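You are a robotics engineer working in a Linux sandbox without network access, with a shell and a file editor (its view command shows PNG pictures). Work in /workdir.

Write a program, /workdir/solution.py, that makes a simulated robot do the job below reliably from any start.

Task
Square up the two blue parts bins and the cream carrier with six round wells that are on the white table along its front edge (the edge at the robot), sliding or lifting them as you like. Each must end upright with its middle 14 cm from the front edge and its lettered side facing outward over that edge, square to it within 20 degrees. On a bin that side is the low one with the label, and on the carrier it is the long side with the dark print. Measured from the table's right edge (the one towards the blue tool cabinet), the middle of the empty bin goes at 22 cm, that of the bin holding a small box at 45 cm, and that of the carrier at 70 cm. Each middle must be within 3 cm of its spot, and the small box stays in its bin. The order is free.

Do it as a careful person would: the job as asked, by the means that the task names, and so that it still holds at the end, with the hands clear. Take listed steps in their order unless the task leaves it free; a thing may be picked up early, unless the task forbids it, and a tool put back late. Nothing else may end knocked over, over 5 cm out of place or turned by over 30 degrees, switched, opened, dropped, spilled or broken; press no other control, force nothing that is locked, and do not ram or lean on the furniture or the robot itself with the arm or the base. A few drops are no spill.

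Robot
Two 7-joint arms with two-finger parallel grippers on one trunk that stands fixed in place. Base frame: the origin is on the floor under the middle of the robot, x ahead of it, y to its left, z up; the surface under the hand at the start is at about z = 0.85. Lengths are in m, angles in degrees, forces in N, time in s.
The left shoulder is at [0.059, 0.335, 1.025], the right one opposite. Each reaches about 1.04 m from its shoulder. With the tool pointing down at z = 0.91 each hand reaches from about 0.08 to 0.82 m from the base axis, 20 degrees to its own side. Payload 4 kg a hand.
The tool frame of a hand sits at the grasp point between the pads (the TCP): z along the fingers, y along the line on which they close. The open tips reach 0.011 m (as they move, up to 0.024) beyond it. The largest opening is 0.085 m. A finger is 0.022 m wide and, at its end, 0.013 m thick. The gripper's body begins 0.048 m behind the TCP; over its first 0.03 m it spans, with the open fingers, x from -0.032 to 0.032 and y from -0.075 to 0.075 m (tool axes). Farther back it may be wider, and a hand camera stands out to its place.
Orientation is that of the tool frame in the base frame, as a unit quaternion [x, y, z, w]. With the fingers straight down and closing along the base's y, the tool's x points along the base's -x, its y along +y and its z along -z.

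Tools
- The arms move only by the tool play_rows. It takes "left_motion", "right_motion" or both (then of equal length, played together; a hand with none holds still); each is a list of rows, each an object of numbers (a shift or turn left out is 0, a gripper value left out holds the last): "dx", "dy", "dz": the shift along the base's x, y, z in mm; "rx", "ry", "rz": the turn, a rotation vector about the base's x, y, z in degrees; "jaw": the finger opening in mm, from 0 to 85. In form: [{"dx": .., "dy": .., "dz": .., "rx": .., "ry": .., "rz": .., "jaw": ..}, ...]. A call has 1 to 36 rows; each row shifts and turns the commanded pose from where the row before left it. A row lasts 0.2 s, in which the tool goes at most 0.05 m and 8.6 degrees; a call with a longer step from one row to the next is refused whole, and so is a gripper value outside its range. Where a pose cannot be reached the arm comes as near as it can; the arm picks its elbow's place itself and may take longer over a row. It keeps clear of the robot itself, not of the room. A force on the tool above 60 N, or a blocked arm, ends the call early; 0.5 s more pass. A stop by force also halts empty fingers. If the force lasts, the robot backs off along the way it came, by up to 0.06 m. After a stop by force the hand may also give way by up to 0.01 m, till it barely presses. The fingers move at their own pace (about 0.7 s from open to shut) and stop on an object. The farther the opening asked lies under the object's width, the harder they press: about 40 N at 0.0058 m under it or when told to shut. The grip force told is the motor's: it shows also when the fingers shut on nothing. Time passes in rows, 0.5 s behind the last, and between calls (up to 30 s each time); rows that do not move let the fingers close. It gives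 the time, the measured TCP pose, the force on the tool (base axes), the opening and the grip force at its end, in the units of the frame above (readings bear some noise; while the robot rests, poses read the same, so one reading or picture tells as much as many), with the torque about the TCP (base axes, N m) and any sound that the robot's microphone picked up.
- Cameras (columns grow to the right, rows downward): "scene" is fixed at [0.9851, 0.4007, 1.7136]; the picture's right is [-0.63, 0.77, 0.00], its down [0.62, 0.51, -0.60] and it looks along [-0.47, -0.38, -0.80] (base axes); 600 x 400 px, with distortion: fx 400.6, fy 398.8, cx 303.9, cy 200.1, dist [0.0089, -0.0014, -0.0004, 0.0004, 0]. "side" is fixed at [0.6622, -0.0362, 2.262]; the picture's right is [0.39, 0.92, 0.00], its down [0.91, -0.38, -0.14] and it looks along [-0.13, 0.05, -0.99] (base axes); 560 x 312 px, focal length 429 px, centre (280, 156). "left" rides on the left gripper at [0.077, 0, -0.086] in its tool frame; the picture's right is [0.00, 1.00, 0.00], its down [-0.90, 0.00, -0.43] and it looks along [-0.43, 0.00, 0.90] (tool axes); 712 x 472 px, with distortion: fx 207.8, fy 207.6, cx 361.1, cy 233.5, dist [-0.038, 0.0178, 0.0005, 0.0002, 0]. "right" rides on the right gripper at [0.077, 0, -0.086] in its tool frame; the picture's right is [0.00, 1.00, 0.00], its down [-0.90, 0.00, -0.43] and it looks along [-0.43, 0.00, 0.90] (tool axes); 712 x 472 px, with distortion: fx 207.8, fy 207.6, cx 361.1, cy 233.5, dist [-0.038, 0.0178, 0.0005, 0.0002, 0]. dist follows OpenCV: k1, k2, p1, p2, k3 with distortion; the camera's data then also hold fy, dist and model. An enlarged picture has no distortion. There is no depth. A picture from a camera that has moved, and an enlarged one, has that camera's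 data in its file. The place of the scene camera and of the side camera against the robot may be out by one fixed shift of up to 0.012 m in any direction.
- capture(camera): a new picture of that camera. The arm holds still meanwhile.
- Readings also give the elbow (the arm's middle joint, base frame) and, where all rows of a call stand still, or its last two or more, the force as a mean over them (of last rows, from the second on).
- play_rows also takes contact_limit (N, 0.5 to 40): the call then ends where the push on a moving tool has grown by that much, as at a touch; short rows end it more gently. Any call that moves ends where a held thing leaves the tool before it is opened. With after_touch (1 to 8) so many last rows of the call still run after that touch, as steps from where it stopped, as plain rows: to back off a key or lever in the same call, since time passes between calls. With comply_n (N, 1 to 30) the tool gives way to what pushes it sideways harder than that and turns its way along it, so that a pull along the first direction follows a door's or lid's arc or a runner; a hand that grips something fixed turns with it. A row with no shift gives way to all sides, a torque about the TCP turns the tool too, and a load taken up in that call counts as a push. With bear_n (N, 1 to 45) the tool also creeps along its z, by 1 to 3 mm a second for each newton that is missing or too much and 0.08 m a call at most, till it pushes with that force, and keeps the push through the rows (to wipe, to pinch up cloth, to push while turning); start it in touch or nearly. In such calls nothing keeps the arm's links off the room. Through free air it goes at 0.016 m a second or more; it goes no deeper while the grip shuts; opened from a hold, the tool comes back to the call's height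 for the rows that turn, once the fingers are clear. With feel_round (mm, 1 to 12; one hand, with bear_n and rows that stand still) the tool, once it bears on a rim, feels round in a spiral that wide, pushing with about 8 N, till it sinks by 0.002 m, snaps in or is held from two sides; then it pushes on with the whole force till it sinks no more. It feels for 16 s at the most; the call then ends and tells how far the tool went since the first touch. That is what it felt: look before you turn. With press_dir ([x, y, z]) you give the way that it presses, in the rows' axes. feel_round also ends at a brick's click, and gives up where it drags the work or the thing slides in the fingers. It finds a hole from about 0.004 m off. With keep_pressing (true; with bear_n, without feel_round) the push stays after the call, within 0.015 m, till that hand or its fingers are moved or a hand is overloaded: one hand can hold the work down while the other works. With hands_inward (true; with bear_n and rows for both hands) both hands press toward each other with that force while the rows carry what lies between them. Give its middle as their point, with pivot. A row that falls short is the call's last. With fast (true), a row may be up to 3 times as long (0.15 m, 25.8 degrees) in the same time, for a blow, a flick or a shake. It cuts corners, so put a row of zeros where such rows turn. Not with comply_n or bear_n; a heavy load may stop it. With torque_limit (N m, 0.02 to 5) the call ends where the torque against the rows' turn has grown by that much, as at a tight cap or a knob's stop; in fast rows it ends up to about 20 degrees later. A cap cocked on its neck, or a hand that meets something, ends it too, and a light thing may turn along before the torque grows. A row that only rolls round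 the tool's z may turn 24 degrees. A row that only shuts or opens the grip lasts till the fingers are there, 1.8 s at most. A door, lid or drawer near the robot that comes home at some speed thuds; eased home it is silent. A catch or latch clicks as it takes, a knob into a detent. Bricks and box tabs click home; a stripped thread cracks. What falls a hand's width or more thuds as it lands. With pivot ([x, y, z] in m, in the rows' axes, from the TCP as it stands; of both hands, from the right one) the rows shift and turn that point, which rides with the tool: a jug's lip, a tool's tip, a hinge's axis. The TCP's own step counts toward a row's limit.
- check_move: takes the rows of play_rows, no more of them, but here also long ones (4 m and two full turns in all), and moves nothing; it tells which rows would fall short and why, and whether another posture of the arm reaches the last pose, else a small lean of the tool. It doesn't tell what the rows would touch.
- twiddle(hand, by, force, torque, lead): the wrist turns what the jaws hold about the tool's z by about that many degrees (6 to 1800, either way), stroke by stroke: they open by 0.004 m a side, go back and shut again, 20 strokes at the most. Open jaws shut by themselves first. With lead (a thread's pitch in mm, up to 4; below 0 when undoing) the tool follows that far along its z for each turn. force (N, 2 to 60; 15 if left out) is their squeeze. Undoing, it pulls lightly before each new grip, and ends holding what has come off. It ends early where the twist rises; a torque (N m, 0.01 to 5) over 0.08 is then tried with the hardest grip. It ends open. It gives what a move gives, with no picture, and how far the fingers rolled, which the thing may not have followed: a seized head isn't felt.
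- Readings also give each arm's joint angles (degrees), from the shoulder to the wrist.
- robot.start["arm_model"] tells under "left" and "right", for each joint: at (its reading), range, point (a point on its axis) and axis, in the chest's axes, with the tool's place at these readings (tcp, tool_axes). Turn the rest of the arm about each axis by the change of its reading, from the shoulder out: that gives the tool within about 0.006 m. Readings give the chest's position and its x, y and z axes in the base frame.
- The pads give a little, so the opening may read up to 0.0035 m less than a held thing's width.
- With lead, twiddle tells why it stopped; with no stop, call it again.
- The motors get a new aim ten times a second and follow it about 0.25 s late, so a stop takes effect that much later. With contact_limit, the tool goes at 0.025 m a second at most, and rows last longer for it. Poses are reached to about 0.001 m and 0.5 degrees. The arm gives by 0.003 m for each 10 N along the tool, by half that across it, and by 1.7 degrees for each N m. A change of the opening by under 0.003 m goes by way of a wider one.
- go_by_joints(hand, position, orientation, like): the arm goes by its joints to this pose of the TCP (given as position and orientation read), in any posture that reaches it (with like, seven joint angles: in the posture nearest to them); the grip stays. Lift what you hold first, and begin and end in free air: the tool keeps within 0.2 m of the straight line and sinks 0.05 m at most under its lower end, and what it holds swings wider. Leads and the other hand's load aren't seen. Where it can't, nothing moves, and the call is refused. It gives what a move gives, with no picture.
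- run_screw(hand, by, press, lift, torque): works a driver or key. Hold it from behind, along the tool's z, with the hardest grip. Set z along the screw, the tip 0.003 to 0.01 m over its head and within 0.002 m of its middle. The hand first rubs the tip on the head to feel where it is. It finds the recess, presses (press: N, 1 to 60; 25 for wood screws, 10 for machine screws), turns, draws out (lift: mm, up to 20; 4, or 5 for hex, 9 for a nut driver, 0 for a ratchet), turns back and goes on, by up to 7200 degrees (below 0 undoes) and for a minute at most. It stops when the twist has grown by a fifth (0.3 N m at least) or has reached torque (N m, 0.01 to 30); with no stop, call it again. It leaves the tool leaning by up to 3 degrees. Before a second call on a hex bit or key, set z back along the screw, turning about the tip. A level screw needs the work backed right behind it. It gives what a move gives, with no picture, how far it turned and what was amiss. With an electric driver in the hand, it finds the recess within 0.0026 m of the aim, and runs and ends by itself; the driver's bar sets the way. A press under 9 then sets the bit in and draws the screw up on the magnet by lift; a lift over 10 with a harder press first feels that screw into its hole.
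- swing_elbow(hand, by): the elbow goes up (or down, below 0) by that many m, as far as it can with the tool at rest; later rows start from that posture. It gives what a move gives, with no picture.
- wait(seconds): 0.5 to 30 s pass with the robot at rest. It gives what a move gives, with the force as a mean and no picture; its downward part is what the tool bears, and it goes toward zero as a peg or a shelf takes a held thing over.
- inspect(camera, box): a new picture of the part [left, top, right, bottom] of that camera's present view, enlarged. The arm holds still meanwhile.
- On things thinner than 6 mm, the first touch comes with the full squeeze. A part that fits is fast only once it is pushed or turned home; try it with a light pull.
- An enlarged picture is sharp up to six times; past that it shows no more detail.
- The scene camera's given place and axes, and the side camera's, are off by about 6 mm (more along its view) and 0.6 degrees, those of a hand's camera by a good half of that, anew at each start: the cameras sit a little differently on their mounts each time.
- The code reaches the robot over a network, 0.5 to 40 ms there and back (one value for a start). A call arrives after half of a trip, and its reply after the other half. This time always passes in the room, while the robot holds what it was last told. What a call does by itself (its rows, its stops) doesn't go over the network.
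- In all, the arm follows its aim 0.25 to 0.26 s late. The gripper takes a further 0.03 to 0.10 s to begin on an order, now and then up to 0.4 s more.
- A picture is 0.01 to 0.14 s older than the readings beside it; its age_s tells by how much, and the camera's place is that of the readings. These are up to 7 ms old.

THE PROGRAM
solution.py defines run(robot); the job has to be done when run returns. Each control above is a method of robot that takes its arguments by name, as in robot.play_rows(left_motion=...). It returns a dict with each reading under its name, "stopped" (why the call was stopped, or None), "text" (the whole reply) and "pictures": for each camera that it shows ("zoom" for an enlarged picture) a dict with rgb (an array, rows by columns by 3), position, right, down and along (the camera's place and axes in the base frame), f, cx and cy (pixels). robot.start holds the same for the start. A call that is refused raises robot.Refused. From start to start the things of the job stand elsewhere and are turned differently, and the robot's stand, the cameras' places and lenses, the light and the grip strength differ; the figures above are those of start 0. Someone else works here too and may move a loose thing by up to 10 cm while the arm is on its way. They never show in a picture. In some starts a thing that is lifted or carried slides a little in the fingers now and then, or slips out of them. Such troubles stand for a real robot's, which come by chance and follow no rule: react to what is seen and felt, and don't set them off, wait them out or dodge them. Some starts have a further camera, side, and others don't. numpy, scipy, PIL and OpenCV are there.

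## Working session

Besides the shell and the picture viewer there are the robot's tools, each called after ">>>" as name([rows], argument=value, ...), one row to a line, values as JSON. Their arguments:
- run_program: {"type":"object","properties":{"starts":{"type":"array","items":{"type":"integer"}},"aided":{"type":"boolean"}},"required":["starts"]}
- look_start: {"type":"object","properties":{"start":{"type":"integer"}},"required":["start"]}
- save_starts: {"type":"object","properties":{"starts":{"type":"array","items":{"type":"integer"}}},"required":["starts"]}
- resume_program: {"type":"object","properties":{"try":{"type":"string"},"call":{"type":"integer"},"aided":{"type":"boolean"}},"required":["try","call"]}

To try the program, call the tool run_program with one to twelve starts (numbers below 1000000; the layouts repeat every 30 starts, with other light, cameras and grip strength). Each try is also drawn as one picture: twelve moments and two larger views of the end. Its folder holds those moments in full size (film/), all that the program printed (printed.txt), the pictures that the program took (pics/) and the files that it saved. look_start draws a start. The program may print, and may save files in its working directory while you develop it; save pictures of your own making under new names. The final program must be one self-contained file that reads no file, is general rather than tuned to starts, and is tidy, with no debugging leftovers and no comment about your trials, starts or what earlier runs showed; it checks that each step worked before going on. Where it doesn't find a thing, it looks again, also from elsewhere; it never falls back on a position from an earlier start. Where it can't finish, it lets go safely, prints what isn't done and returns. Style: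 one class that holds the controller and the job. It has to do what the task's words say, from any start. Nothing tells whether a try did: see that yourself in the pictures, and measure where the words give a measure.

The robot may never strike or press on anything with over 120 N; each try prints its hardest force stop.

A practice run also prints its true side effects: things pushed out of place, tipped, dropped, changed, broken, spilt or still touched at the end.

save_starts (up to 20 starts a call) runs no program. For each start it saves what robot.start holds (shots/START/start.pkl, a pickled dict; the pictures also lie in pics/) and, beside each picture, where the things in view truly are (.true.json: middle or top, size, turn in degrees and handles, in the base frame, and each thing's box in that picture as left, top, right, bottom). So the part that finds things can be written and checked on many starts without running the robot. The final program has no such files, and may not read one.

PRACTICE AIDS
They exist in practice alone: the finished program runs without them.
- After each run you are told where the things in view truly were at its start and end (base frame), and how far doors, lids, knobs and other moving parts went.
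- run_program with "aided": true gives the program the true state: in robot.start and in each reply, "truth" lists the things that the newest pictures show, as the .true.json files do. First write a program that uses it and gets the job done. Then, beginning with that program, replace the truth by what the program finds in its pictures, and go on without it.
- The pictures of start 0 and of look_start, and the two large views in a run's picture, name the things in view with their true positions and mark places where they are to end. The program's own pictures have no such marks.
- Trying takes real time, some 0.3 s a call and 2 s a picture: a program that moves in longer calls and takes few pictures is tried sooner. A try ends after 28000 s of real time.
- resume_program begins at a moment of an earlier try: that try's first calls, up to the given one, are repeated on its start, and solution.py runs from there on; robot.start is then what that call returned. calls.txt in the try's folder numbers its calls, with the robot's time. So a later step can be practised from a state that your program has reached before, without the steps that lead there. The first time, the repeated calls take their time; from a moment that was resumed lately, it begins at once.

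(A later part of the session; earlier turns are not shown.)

>>> run_program(starts=[700001,710002,720003,730004,740005,750006,760007,770008,780009,790010])

```text
start 700001: the program ran to its end; ended at 169 s after 89 calls; force stops 0; side effects: none; picture: runs/019_start700001/film.png
truly, at the start (base frame, m): blue parts bin middle [0.564, -0.055, 0.899], turned -40.0 degrees; white table top [1.003, 0.257, 0.85], turned -90.0 degrees; blue parts bin middle [0.665, -0.303, 0.899], turned 71.0 degrees; cylinder carrier middle [0.602, 0.392, 0.865], turned -40.0 degrees; small screw box middle [0.555, -0.053, 0.894], turned -58.0 degrees; black cylinder middle [0.76, 0.067, 0.909], turned 21.0 degrees
truly, at the end (base frame, m): blue parts bin middle [0.428, 0.027, 0.899], turned -90.0 degrees; white table top [1.003, 0.257, 0.85], turned -90.0 degrees; blue parts bin middle [0.429, -0.204, 0.899], turned -90.0 degrees; cylinder carrier middle [0.43, 0.275, 0.865], turned -89.0 degrees; emergency stop button middle [0.637, 0.686, 0.995], slid to 0.0 (shut 0.0, open 0.005)
truly, parts that move: emergency stop button slides from 0 (shut) to 5 (open) mm: 0 at the start, 0 to 0 on the way, 0 at the end; loose back film margin turns from -100 (shut) to 100 (open) degrees: -0 at the start, -0 to -0 on the way, -0 at the end; loose front film margin turns from -100 (shut) to 100 (open) degrees: 0.1 at the start, 0.1 to 0.1 on the way, 0.1 at the end
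Done: the bin with the box is 13.8 cm from the front edge and 45.5 cm from the right edge, turned 0.0 deg.
Done: the empty bin is 13.8 cm from the front edge and 22.3 cm from the right edge, turned 0.0 deg.
Done: the carrier is 14.0 cm from the front edge and 70.1 cm from the right edge, turned 0.5 deg.

start 710002: the program ran to its end; ended at 228 s after 132 calls; force stops 0; side effects: none; picture: runs/019_start710002/film.png
truly, at the start (base frame, m): blue parts bin middle [0.514, -0.105, 0.899], turned -40.0 degrees; white table top [0.953, 0.207, 0.85], turned -90.0 degrees; blue parts bin middle [0.596, -0.384, 0.899], turned -68.0 degrees; cylinder carrier middle [0.574, 0.222, 0.865], turned -40.0 degrees; small screw box middle [0.505, -0.103, 0.894], turned -58.0 degrees; black cylinder middle [0.71, 0.017, 0.909], turned 21.0 degrees; black cylinder middle [0.761, -0.036, 0.909], turned 58.0 degrees
truly, at the end (base frame, m): blue parts bin middle [0.378, -0.02, 0.899], turned -90.0 degrees; white table top [0.953, 0.207, 0.85], turned -90.0 degrees; blue parts bin middle [0.383, -0.253, 0.899], turned -90.0 degrees; cylinder carrier middle [0.378, 0.228, 0.865], turned -89.0 degrees; emergency stop button middle [0.587, 0.636, 0.995], slid to 0.0 (shut 0.0, open 0.005); wooden dowel middle [0.623, 0.64, 0.899], turned -55.0 degrees; loose back film margin middle [0.723, 0.601, 1.019], turned to -0.0 degrees (shut -100.0, open 100.0); loose front film margin middle [0.583, 0.711, 0.922], turned to 0.1 degrees (shut -100.0, open 100.0)
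truly, parts that move: emergency stop button slides from 0 (shut) to 5 (open) mm: 0 at the start, 0 to 0 on the way, 0 at the end; loose back film margin turns from -100 (shut) to 100 (open) degrees: -0 at the start, -0 to -0 on the way, -0 at the end; loose front film margin turns from -100 (shut) to 100 (open) degrees: 0.1 at the start, 0.1 to 0.1 on the way, 0.1 at the end
The fingers could not get round the carrier.
The carrier slipped or met something on the way.
Done: the bin with the box is 13.6 cm from the front edge and 45.5 cm from the right edge, turned -0.1 deg.
Done: the empty bin is 14.1 cm from the front edge and 22.2 cm from the right edge, turned 0.3 deg.
Done: the carrier is 13.7 cm from the front edge and 70.3 cm from the right edge, turned 0.6 deg.

start 720003: the program ran to its end; ended at 160 s after 91 calls; force stops 0; side effects: none; picture: runs/019_start720003/film.png
truly, at the start (base frame, m): blue parts bin middle [0.564, -0.005, 0.899], turned -40.0 degrees; white table top [1.002, 0.308, 0.85], turned -90.0 degrees; blue parts bin middle [0.671, -0.309, 0.899], turned 177.0 degrees; cylinder carrier middle [0.639, 0.314, 0.865], turned -40.0 degrees; small screw box middle [0.555, -0.003, 0.894], turned -58.0 degrees; black cylinder middle [0.76, 0.117, 0.909], turned 21.0 degrees; black cylinder middle [0.81, 0.17, 0.909], turned -16.0 degrees
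truly, at the end (base frame, m): blue parts bin middle [0.427, 0.07, 0.899], turned -90.0 degrees; white table top [1.002, 0.308, 0.85], turned -90.0 degrees; blue parts bin middle [0.427, -0.159, 0.899], turned -90.0 degrees; cylinder carrier middle [0.426, 0.322, 0.865], turned -90.0 degrees; small screw box middle [0.423, 0.078, 0.894], turned -108.0 degrees
truly, parts that move: emergency stop button slides from 0 (shut) to 5 (open) mm: 0 at the start, 0 to 0 on the way, 0 at the end; loose back film margin turns from -100 (shut) to 100 (open) degrees: -0 at the start, -0 to -0 on the way, -0 at the end
Done: the bin with the box is 13.8 cm from the front edge and 44.7 cm from the right edge, turned -0.3 deg.
Done: the empty bin is 13.6 cm from the front edge and 21.9 cm from the right edge, turned 0.1 deg.
Done: the carrier is 13.7 cm from the front edge and 69.9 cm from the right edge, turned 0.5 deg.

start 730004: the program ran to its end; ended at 162 s after 89 calls; force stops 0; side effects: none; picture: runs/019_start730004/film.png
truly, at the start (base frame, m): blue parts bin middle [0.564, -0.055, 0.899], turned -40.0 degrees; white table top [1.002, 0.258, 0.85], turned -90.0 degrees; blue parts bin middle [0.583, -0.273, 0.899], turned -58.0 degrees; cylinder carrier middle [0.605, 0.294, 0.865], turned -40.0 degrees; small screw box middle [0.555, -0.053, 0.894], turned -58.0 degrees; black cylinder middle [0.76, 0.067, 0.909], turned 21.0 degrees; black cylinder middle [0.81, 0.12, 0.909], turned -16.0 degrees; black cylinder middle [0.859, 0.174, 0.909], turned -53.0 degrees; black cylinder middle [0.811, 0.014, 0.909], turned 58.0 degrees; black cylinder middle [0.862, 0.069, 0.909], turned 95.0 degrees; black cylinder middle [0.913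, 0.228, 0.909], turned -90.0 degrees
truly, at the end (base frame, m): blue parts bin middle [0.425, 0.02, 0.899], turned -89.0 degrees; white table top [1.002, 0.258, 0.85], turned -90.0 degrees; blue parts bin middle [0.427, -0.21, 0.899], turned -90.0 degrees; cylinder carrier middle [0.426, 0.271, 0.865], turned -89.0 degrees; emergency stop button middle [0.637, 0.686, 0.995], slid to 0.0 (shut 0.0, open 0.005)
truly, parts that move: emergency stop button slides from 0 (shut) to 5 (open) mm: 0 at the start, 0 to 0 on the way, 0 at the end; loose back film margin turns from -100 (shut) to 100 (open) degrees: -0 at the start, -0 to -0 on the way, -0 at the end
Done: the bin with the box is 13.5 cm from the front edge and 44.9 cm from the right edge, turned 0.4 deg.
Done: the empty bin is 13.7 cm from the front edge and 22.0 cm from the right edge, turned -0.3 deg.
Done: the carrier is 13.6 cm from the front edge and 69.8 cm from the right edge, turned 0.1 deg.

start 740005: the program ran to its end; ended at 160 s after 88 calls; force stops 0; side effects: none; picture: runs/019_start740005/film.png
truly, at the start (base frame, m): blue parts bin middle [0.614, -0.005, 0.899], turned -40.0 degrees; blue parts bin middle [0.696, -0.241, 0.899], turned -66.0 degrees; cylinder carrier middle [0.694, 0.369, 0.865], turned -40.0 degrees; small screw box middle [0.605, -0.003, 0.894], turned -58.0 degrees
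truly, at the end (base frame, m): blue parts bin middle [0.484, 0.071, 0.899], turned -90.0 degrees; white table top [1.053, 0.307, 0.85], turned -90.0 degrees; blue parts bin middle [0.481, -0.159, 0.899], turned -90.0 degrees; cylinder carrier middle [0.479, 0.322, 0.865], turned -90.0 degrees; small screw box middle [0.479, 0.078, 0.894], turned -107.0 degrees
truly, parts that move: loose back film margin turns from -100 (shut) to 100 (open) degrees: -0 at the start, -0 to -0 on the way, -0 at the end; emergency stop button slides from 0 (shut) to 5 (open) mm: 0 at the start, 0 to 0 on the way, 0 at the end; loose front film margin turns from -100 (shut) to 100 (open) degrees: 0.1 at the start, 0.1 to 0.1 on the way, 0.1 at the end
Done: the bin with the box is 14.7 cm from the front edge and 44.9 cm from the right edge, turned -0.2 deg.
Done: the empty bin is 13.9 cm from the front edge and 22.0 cm from the right edge, turned -0.2 deg.
Done: the carrier is 13.9 cm from the front edge and 69.8 cm from the right edge, turned 0.4 deg.

start 750006: the program ran to its end; ended at 180 s after 103 calls; force stops 0; side effects: none; picture: runs/019_start750006/film.png
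truly, at the start (base frame, m): blue parts bin middle [0.564, -0.005, 0.899], turned -40.0 degrees; blue parts bin middle [0.656, -0.218, 0.899], turned -80.0 degrees; cylinder carrier middle [0.598, 0.363, 0.865], turned -40.0 degrees; small screw box middle [0.555, -0.003, 0.894], turned -58.0 degrees; black cylinder middle [0.76, 0.117, 0.909], turned 21.0 degrees
truly, at the end (base frame, m): blue parts bin middle [0.43, 0.07, 0.899], turned -90.0 degrees; white table top [1.003, 0.307, 0.85], turned -90.0 degrees; blue parts bin middle [0.43, -0.158, 0.899], turned -90.0 degrees; cylinder carrier middle [0.429, 0.319, 0.865], turned -90.0 degrees; small screw box middle [0.425, 0.079, 0.894], turned -108.0 degrees; emergency stop button middle [0.637, 0.736, 0.995], slid to 0.0 (shut 0.0, open 0.005)
truly, parts that move: emergency stop button slides from 0 (shut) to 5 (open) mm: 0 at the start, 0 to 0 on the way, 0 at the end; loose back film margin turns from -100 (shut) to 100 (open) degrees: -0 at the start, -0 to -0 on the way, -0 at the end; loose front film margin turns from -100 (shut) to 100 (open) degrees: 0.1 at the start, 0.1 to 0.1 on the way, 0.1 at the end
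The fingers could not get round the carrier.
Done: the bin with the box is 14.0 cm from the front edge and 45.0 cm from the right edge, turned 0.0 deg.
Done: the empty bin is 13.9 cm from the front edge and 22.1 cm from the right edge, turned 0.0 deg.
Done: the carrier is 13.9 cm from the front edge and 69.6 cm from the right edge, turned 0.1 deg.

start 760007: the program ran to its end; ended at 206 s after 119 calls; force stops 0; side effects: none; picture: runs/019_start760007/film.png
truly, at the start (base frame, m): blue parts bin middle [0.564, -0.055, 0.899], turned -40.0 degrees; white table top [1.003, 0.257, 0.85], turned -90.0 degrees; blue parts bin middle [0.611, -0.351, 0.899], turned -65.0 degrees; cylinder carrier middle [0.654, 0.285, 0.865], turned -40.0 degrees; small screw box middle [0.555, -0.053, 0.894], turned -58.0 degrees; black cylinder middle [0.76, 0.067, 0.909], turned 21.0 degrees; black cylinder middle [0.81, 0.12, 0.909], turned -16.0 degrees
truly, at the end (base frame, m): blue parts bin middle [0.425, 0.024, 0.899], turned -90.0 degrees; white table top [1.003, 0.257, 0.85], turned -90.0 degrees; blue parts bin middle [0.425, -0.209, 0.899], turned -90.0 degrees; cylinder carrier middle [0.426, 0.271, 0.865], turned -90.0 degrees; emergency stop button middle [0.637, 0.686, 0.995], slid to 0.0 (shut 0.0, open 0.005)
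truly, parts that move: emergency stop button slides from 0 (shut) to 5 (open) mm: 0 at the start, 0 to 0 on the way, 0 at the end; loose back film margin turns from -100 (shut) to 100 (open) degrees: -0 at the start, -0 to -0 on the way, -0 at the end
The carrier slipped or met something on the way.
Done: the bin with the box is 13.5 cm from the front edge and 45.1 cm from the right edge, turned 0.2 deg.
Done: the empty bin is 13.5 cm from the front edge and 21.8 cm from the right edge, turned 0.2 deg.
Done: the carrier is 13.6 cm from the front edge and 69.6 cm from the right edge, turned 0.0 deg.

start 770008: the program ran to its end; ended at 167 s after 94 calls; force stops 0; side effects: none; picture: runs/019_start770008/film.png
truly, at the start (base frame, m): blue parts bin middle [0.564, -0.055, 0.899], turned -40.0 degrees; white table top [1.003, 0.257, 0.85], turned -90.0 degrees; blue parts bin middle [0.606, -0.283, 0.899], turned -163.0 degrees; cylinder carrier middle [0.62, 0.354, 0.865], turned -40.0 degrees; small screw box middle [0.555, -0.053, 0.894], turned -58.0 degrees; black cylinder middle [0.76, 0.067, 0.909], turned 21.0 degrees; black cylinder middle [0.811, 0.014, 0.909], turned 58.0 degrees; black cylinder middle [0.81, 0.12, 0.909], turned -16.0 degrees
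truly, at the end (base frame, m): blue parts bin middle [0.425, 0.025, 0.899], turned -90.0 degrees; white table top [1.003, 0.257, 0.85], turned -90.0 degrees; blue parts bin middle [0.427, -0.208, 0.899], turned -90.0 degrees; cylinder carrier middle [0.425, 0.274, 0.865], turned -90.0 degrees; emergency stop button middle [0.637, 0.686, 0.995], slid to 0.0 (shut 0.0, open 0.005)
truly, parts that move: emergency stop button slides from 0 (shut) to 5 (open) mm: 0 at the start, 0 to 0 on the way, 0 at the end; loose back film margin turns from -100 (shut) to 100 (open) degrees: -0 at the start, -0 to -0 on the way, -0 at the end; loose front film margin turns from -100 (shut) to 100 (open) degrees: 0.1 at the start, 0.1 to 0.1 on the way, 0.1 at the end
Done: the bin with the box is 13.5 cm from the front edge and 45.1 cm from the right edge, turned 0.4 deg.
Done: the empty bin is 13.6 cm from the front edge and 21.9 cm from the right edge, turned -0.3 deg.
Done: the carrier is 13.6 cm from the front edge and 69.9 cm from the right edge, turned 0.3 deg.

start 780009: the program ran to its end; ended at 161 s after 89 calls; force stops 0; side effects: none; picture: runs/019_start780009/film.png
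truly, at the start (base frame, m): blue parts bin middle [0.514, -0.055, 0.899], turned -40.0 degrees; white table top [0.952, 0.258, 0.85], turned -90.0 degrees; blue parts bin middle [0.561, -0.277, 0.899], turned -66.0 degrees; cylinder carrier middle [0.562, 0.371, 0.865], turned -40.0 degrees; small screw box middle [0.505, -0.053, 0.894], turned -58.0 degrees; black cylinder middle [0.71, 0.067, 0.909], turned 21.0 degrees; black cylinder middle [0.76, 0.12, 0.909], turned -16.0 degrees
truly, at the end (base frame, m): blue parts bin middle [0.376, 0.021, 0.899], turned -90.0 degrees; white table top [0.952, 0.258, 0.85], turned -90.0 degrees; blue parts bin middle [0.384, -0.212, 0.899], turned -89.0 degrees; cylinder carrier middle [0.38, 0.271, 0.865], turned -90.0 degrees; emergency stop button middle [0.587, 0.686, 0.995], slid to 0.0 (shut 0.0, open 0.005)
truly, parts that move: emergency stop button slides from 0 (shut) to 5 (open) mm: 0 at the start, 0 to 0 on the way, 0 at the end; loose back film margin turns from -100 (shut) to 100 (open) degrees: -0 at the start, -0 to -0 on the way, -0 at the end; loose front film margin turns from -100 (shut) to 100 (open) degrees: 0.1 at the start, 0.1 to 0.1 on the way, 0.1 at the end
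Done: the bin with the box is 13.4 cm from the front edge and 45.0 cm from the right edge, turned -0.8 deg.
Done: the empty bin is 14.2 cm from the front edge and 21.8 cm from the right edge, turned 0.7 deg.
Done: the carrier is 14.0 cm from the front edge and 69.8 cm from the right edge, turned -0.3 deg.

start 790010: the program ran to its end; ended at 169 s after 89 calls; force stops 0; side effects: none; picture: runs/019_start790010/film.png
truly, at the start (base frame, m): blue parts bin middle [0.564, -0.055, 0.899], turned -40.0 degrees; blue parts bin middle [0.64, -0.347, 0.899], turned 180.0 degrees; cylinder carrier middle [0.665, 0.335, 0.865], turned -40.0 degrees; small screw box middle [0.555, -0.053, 0.894], turned -58.0 degrees; black cylinder middle [0.76, 0.067, 0.909], turned 21.0 degrees; black cylinder middle [0.81, 0.12, 0.909], turned -16.0 degrees
truly, at the end (base frame, m): blue parts bin middle [0.428, 0.024, 0.899], turned -90.0 degrees; white table top [1.002, 0.258, 0.85], turned -90.0 degrees; blue parts bin middle [0.429, -0.208, 0.899], turned -90.0 degrees; cylinder carrier middle [0.427, 0.272, 0.865], turned -90.0 degrees; emergency stop button middle [0.637, 0.686, 0.995], slid to 0.0 (shut 0.0, open 0.005)
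truly, parts that move: emergency stop button slides from 0 (shut) to 5 (open) mm: 0 at the start, 0 to 0 on the way, 0 at the end; loose back film margin turns from -100 (shut) to 100 (open) degrees: -0 at the start, -0 to -0 on the way, -0 at the end; loose front film margin turns from -100 (shut) to 100 (open) degrees: 0.1 at the start, 0.1 to 0.1 on the way, 0.1 at the end
Done: the bin with the box is 13.7 cm from the front edge and 45.3 cm from the right edge, turned 0.2 deg.
Done: the empty bin is 13.8 cm from the front edge and 22.0 cm from the right edge, turned 0.2 deg.
Done: the carrier is 13.6 cm from the front edge and 69.9 cm from the right edge, turned -0.2 deg.
```

```bash
cd /workdir && cat > dev/ends2.py <<'E'
import sys,glob,cv2,numpy as np
tiles=[]
for d in sys.argv[2:]:
    L=sorted(glob.glob(d+'/pics/*_left.png'))[-2]
    t=cv2.resize(cv2.imread(L)[10:250,70:490],None,fx=0.75,fy=0.75,interpolation=cv2.INTER_AREA)
    cv2.putText(t,d.split('start')[-1],(5,18),0,0.6,(0,255,255),2); tiles.append(t)
cv2.imwrite(sys.argv[1],np.vstack([np.hstack(tiles[i:i+5]) for i in range(0,len(tiles),5)]))
E
python dev/ends2.py dev/ends_rest.png runs/016_* runs/017_* runs/019_*
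for m in "slipped" "could not get round" "not where it was seen" "missed" "Not done" "refused"; do echo "$m: tries $(grep -l "$m" runs/01[5679]_*/printed.txt | wc -l), times $(cat runs/01[5679]_*/printed.txt | grep -c "$m")"; done; cat runs/01[5679]_*/printed.txt | grep slipped | sort | uniq -c; cmp solution.py runs/019_start790010/solution.py && echo same
```

```text
slipped: tries 9, times 12
could not get round: tries 8, times 8
not where it was seen: tries 6, times 6
missed: tries 1, times 1
Not done: tries 0, times 0
refused: tries 0, times 0
     12 The carrier slipped or met something on the way.
same
```

View /workdir/dev/ends_rest.png

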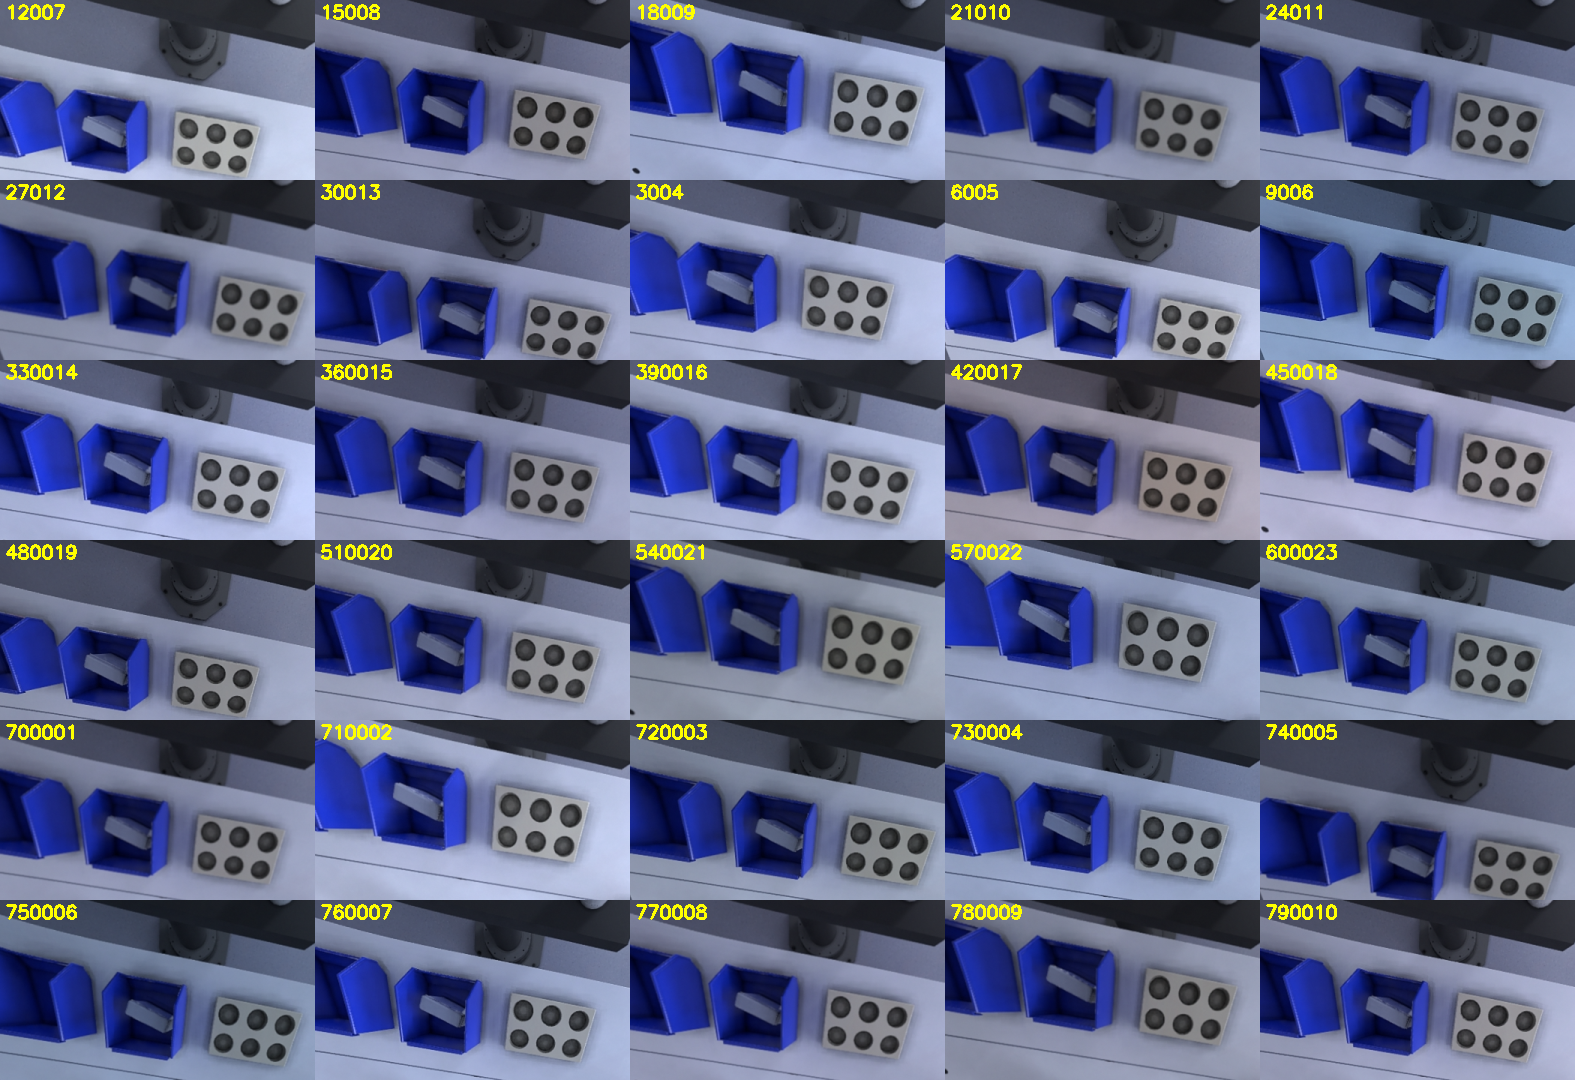

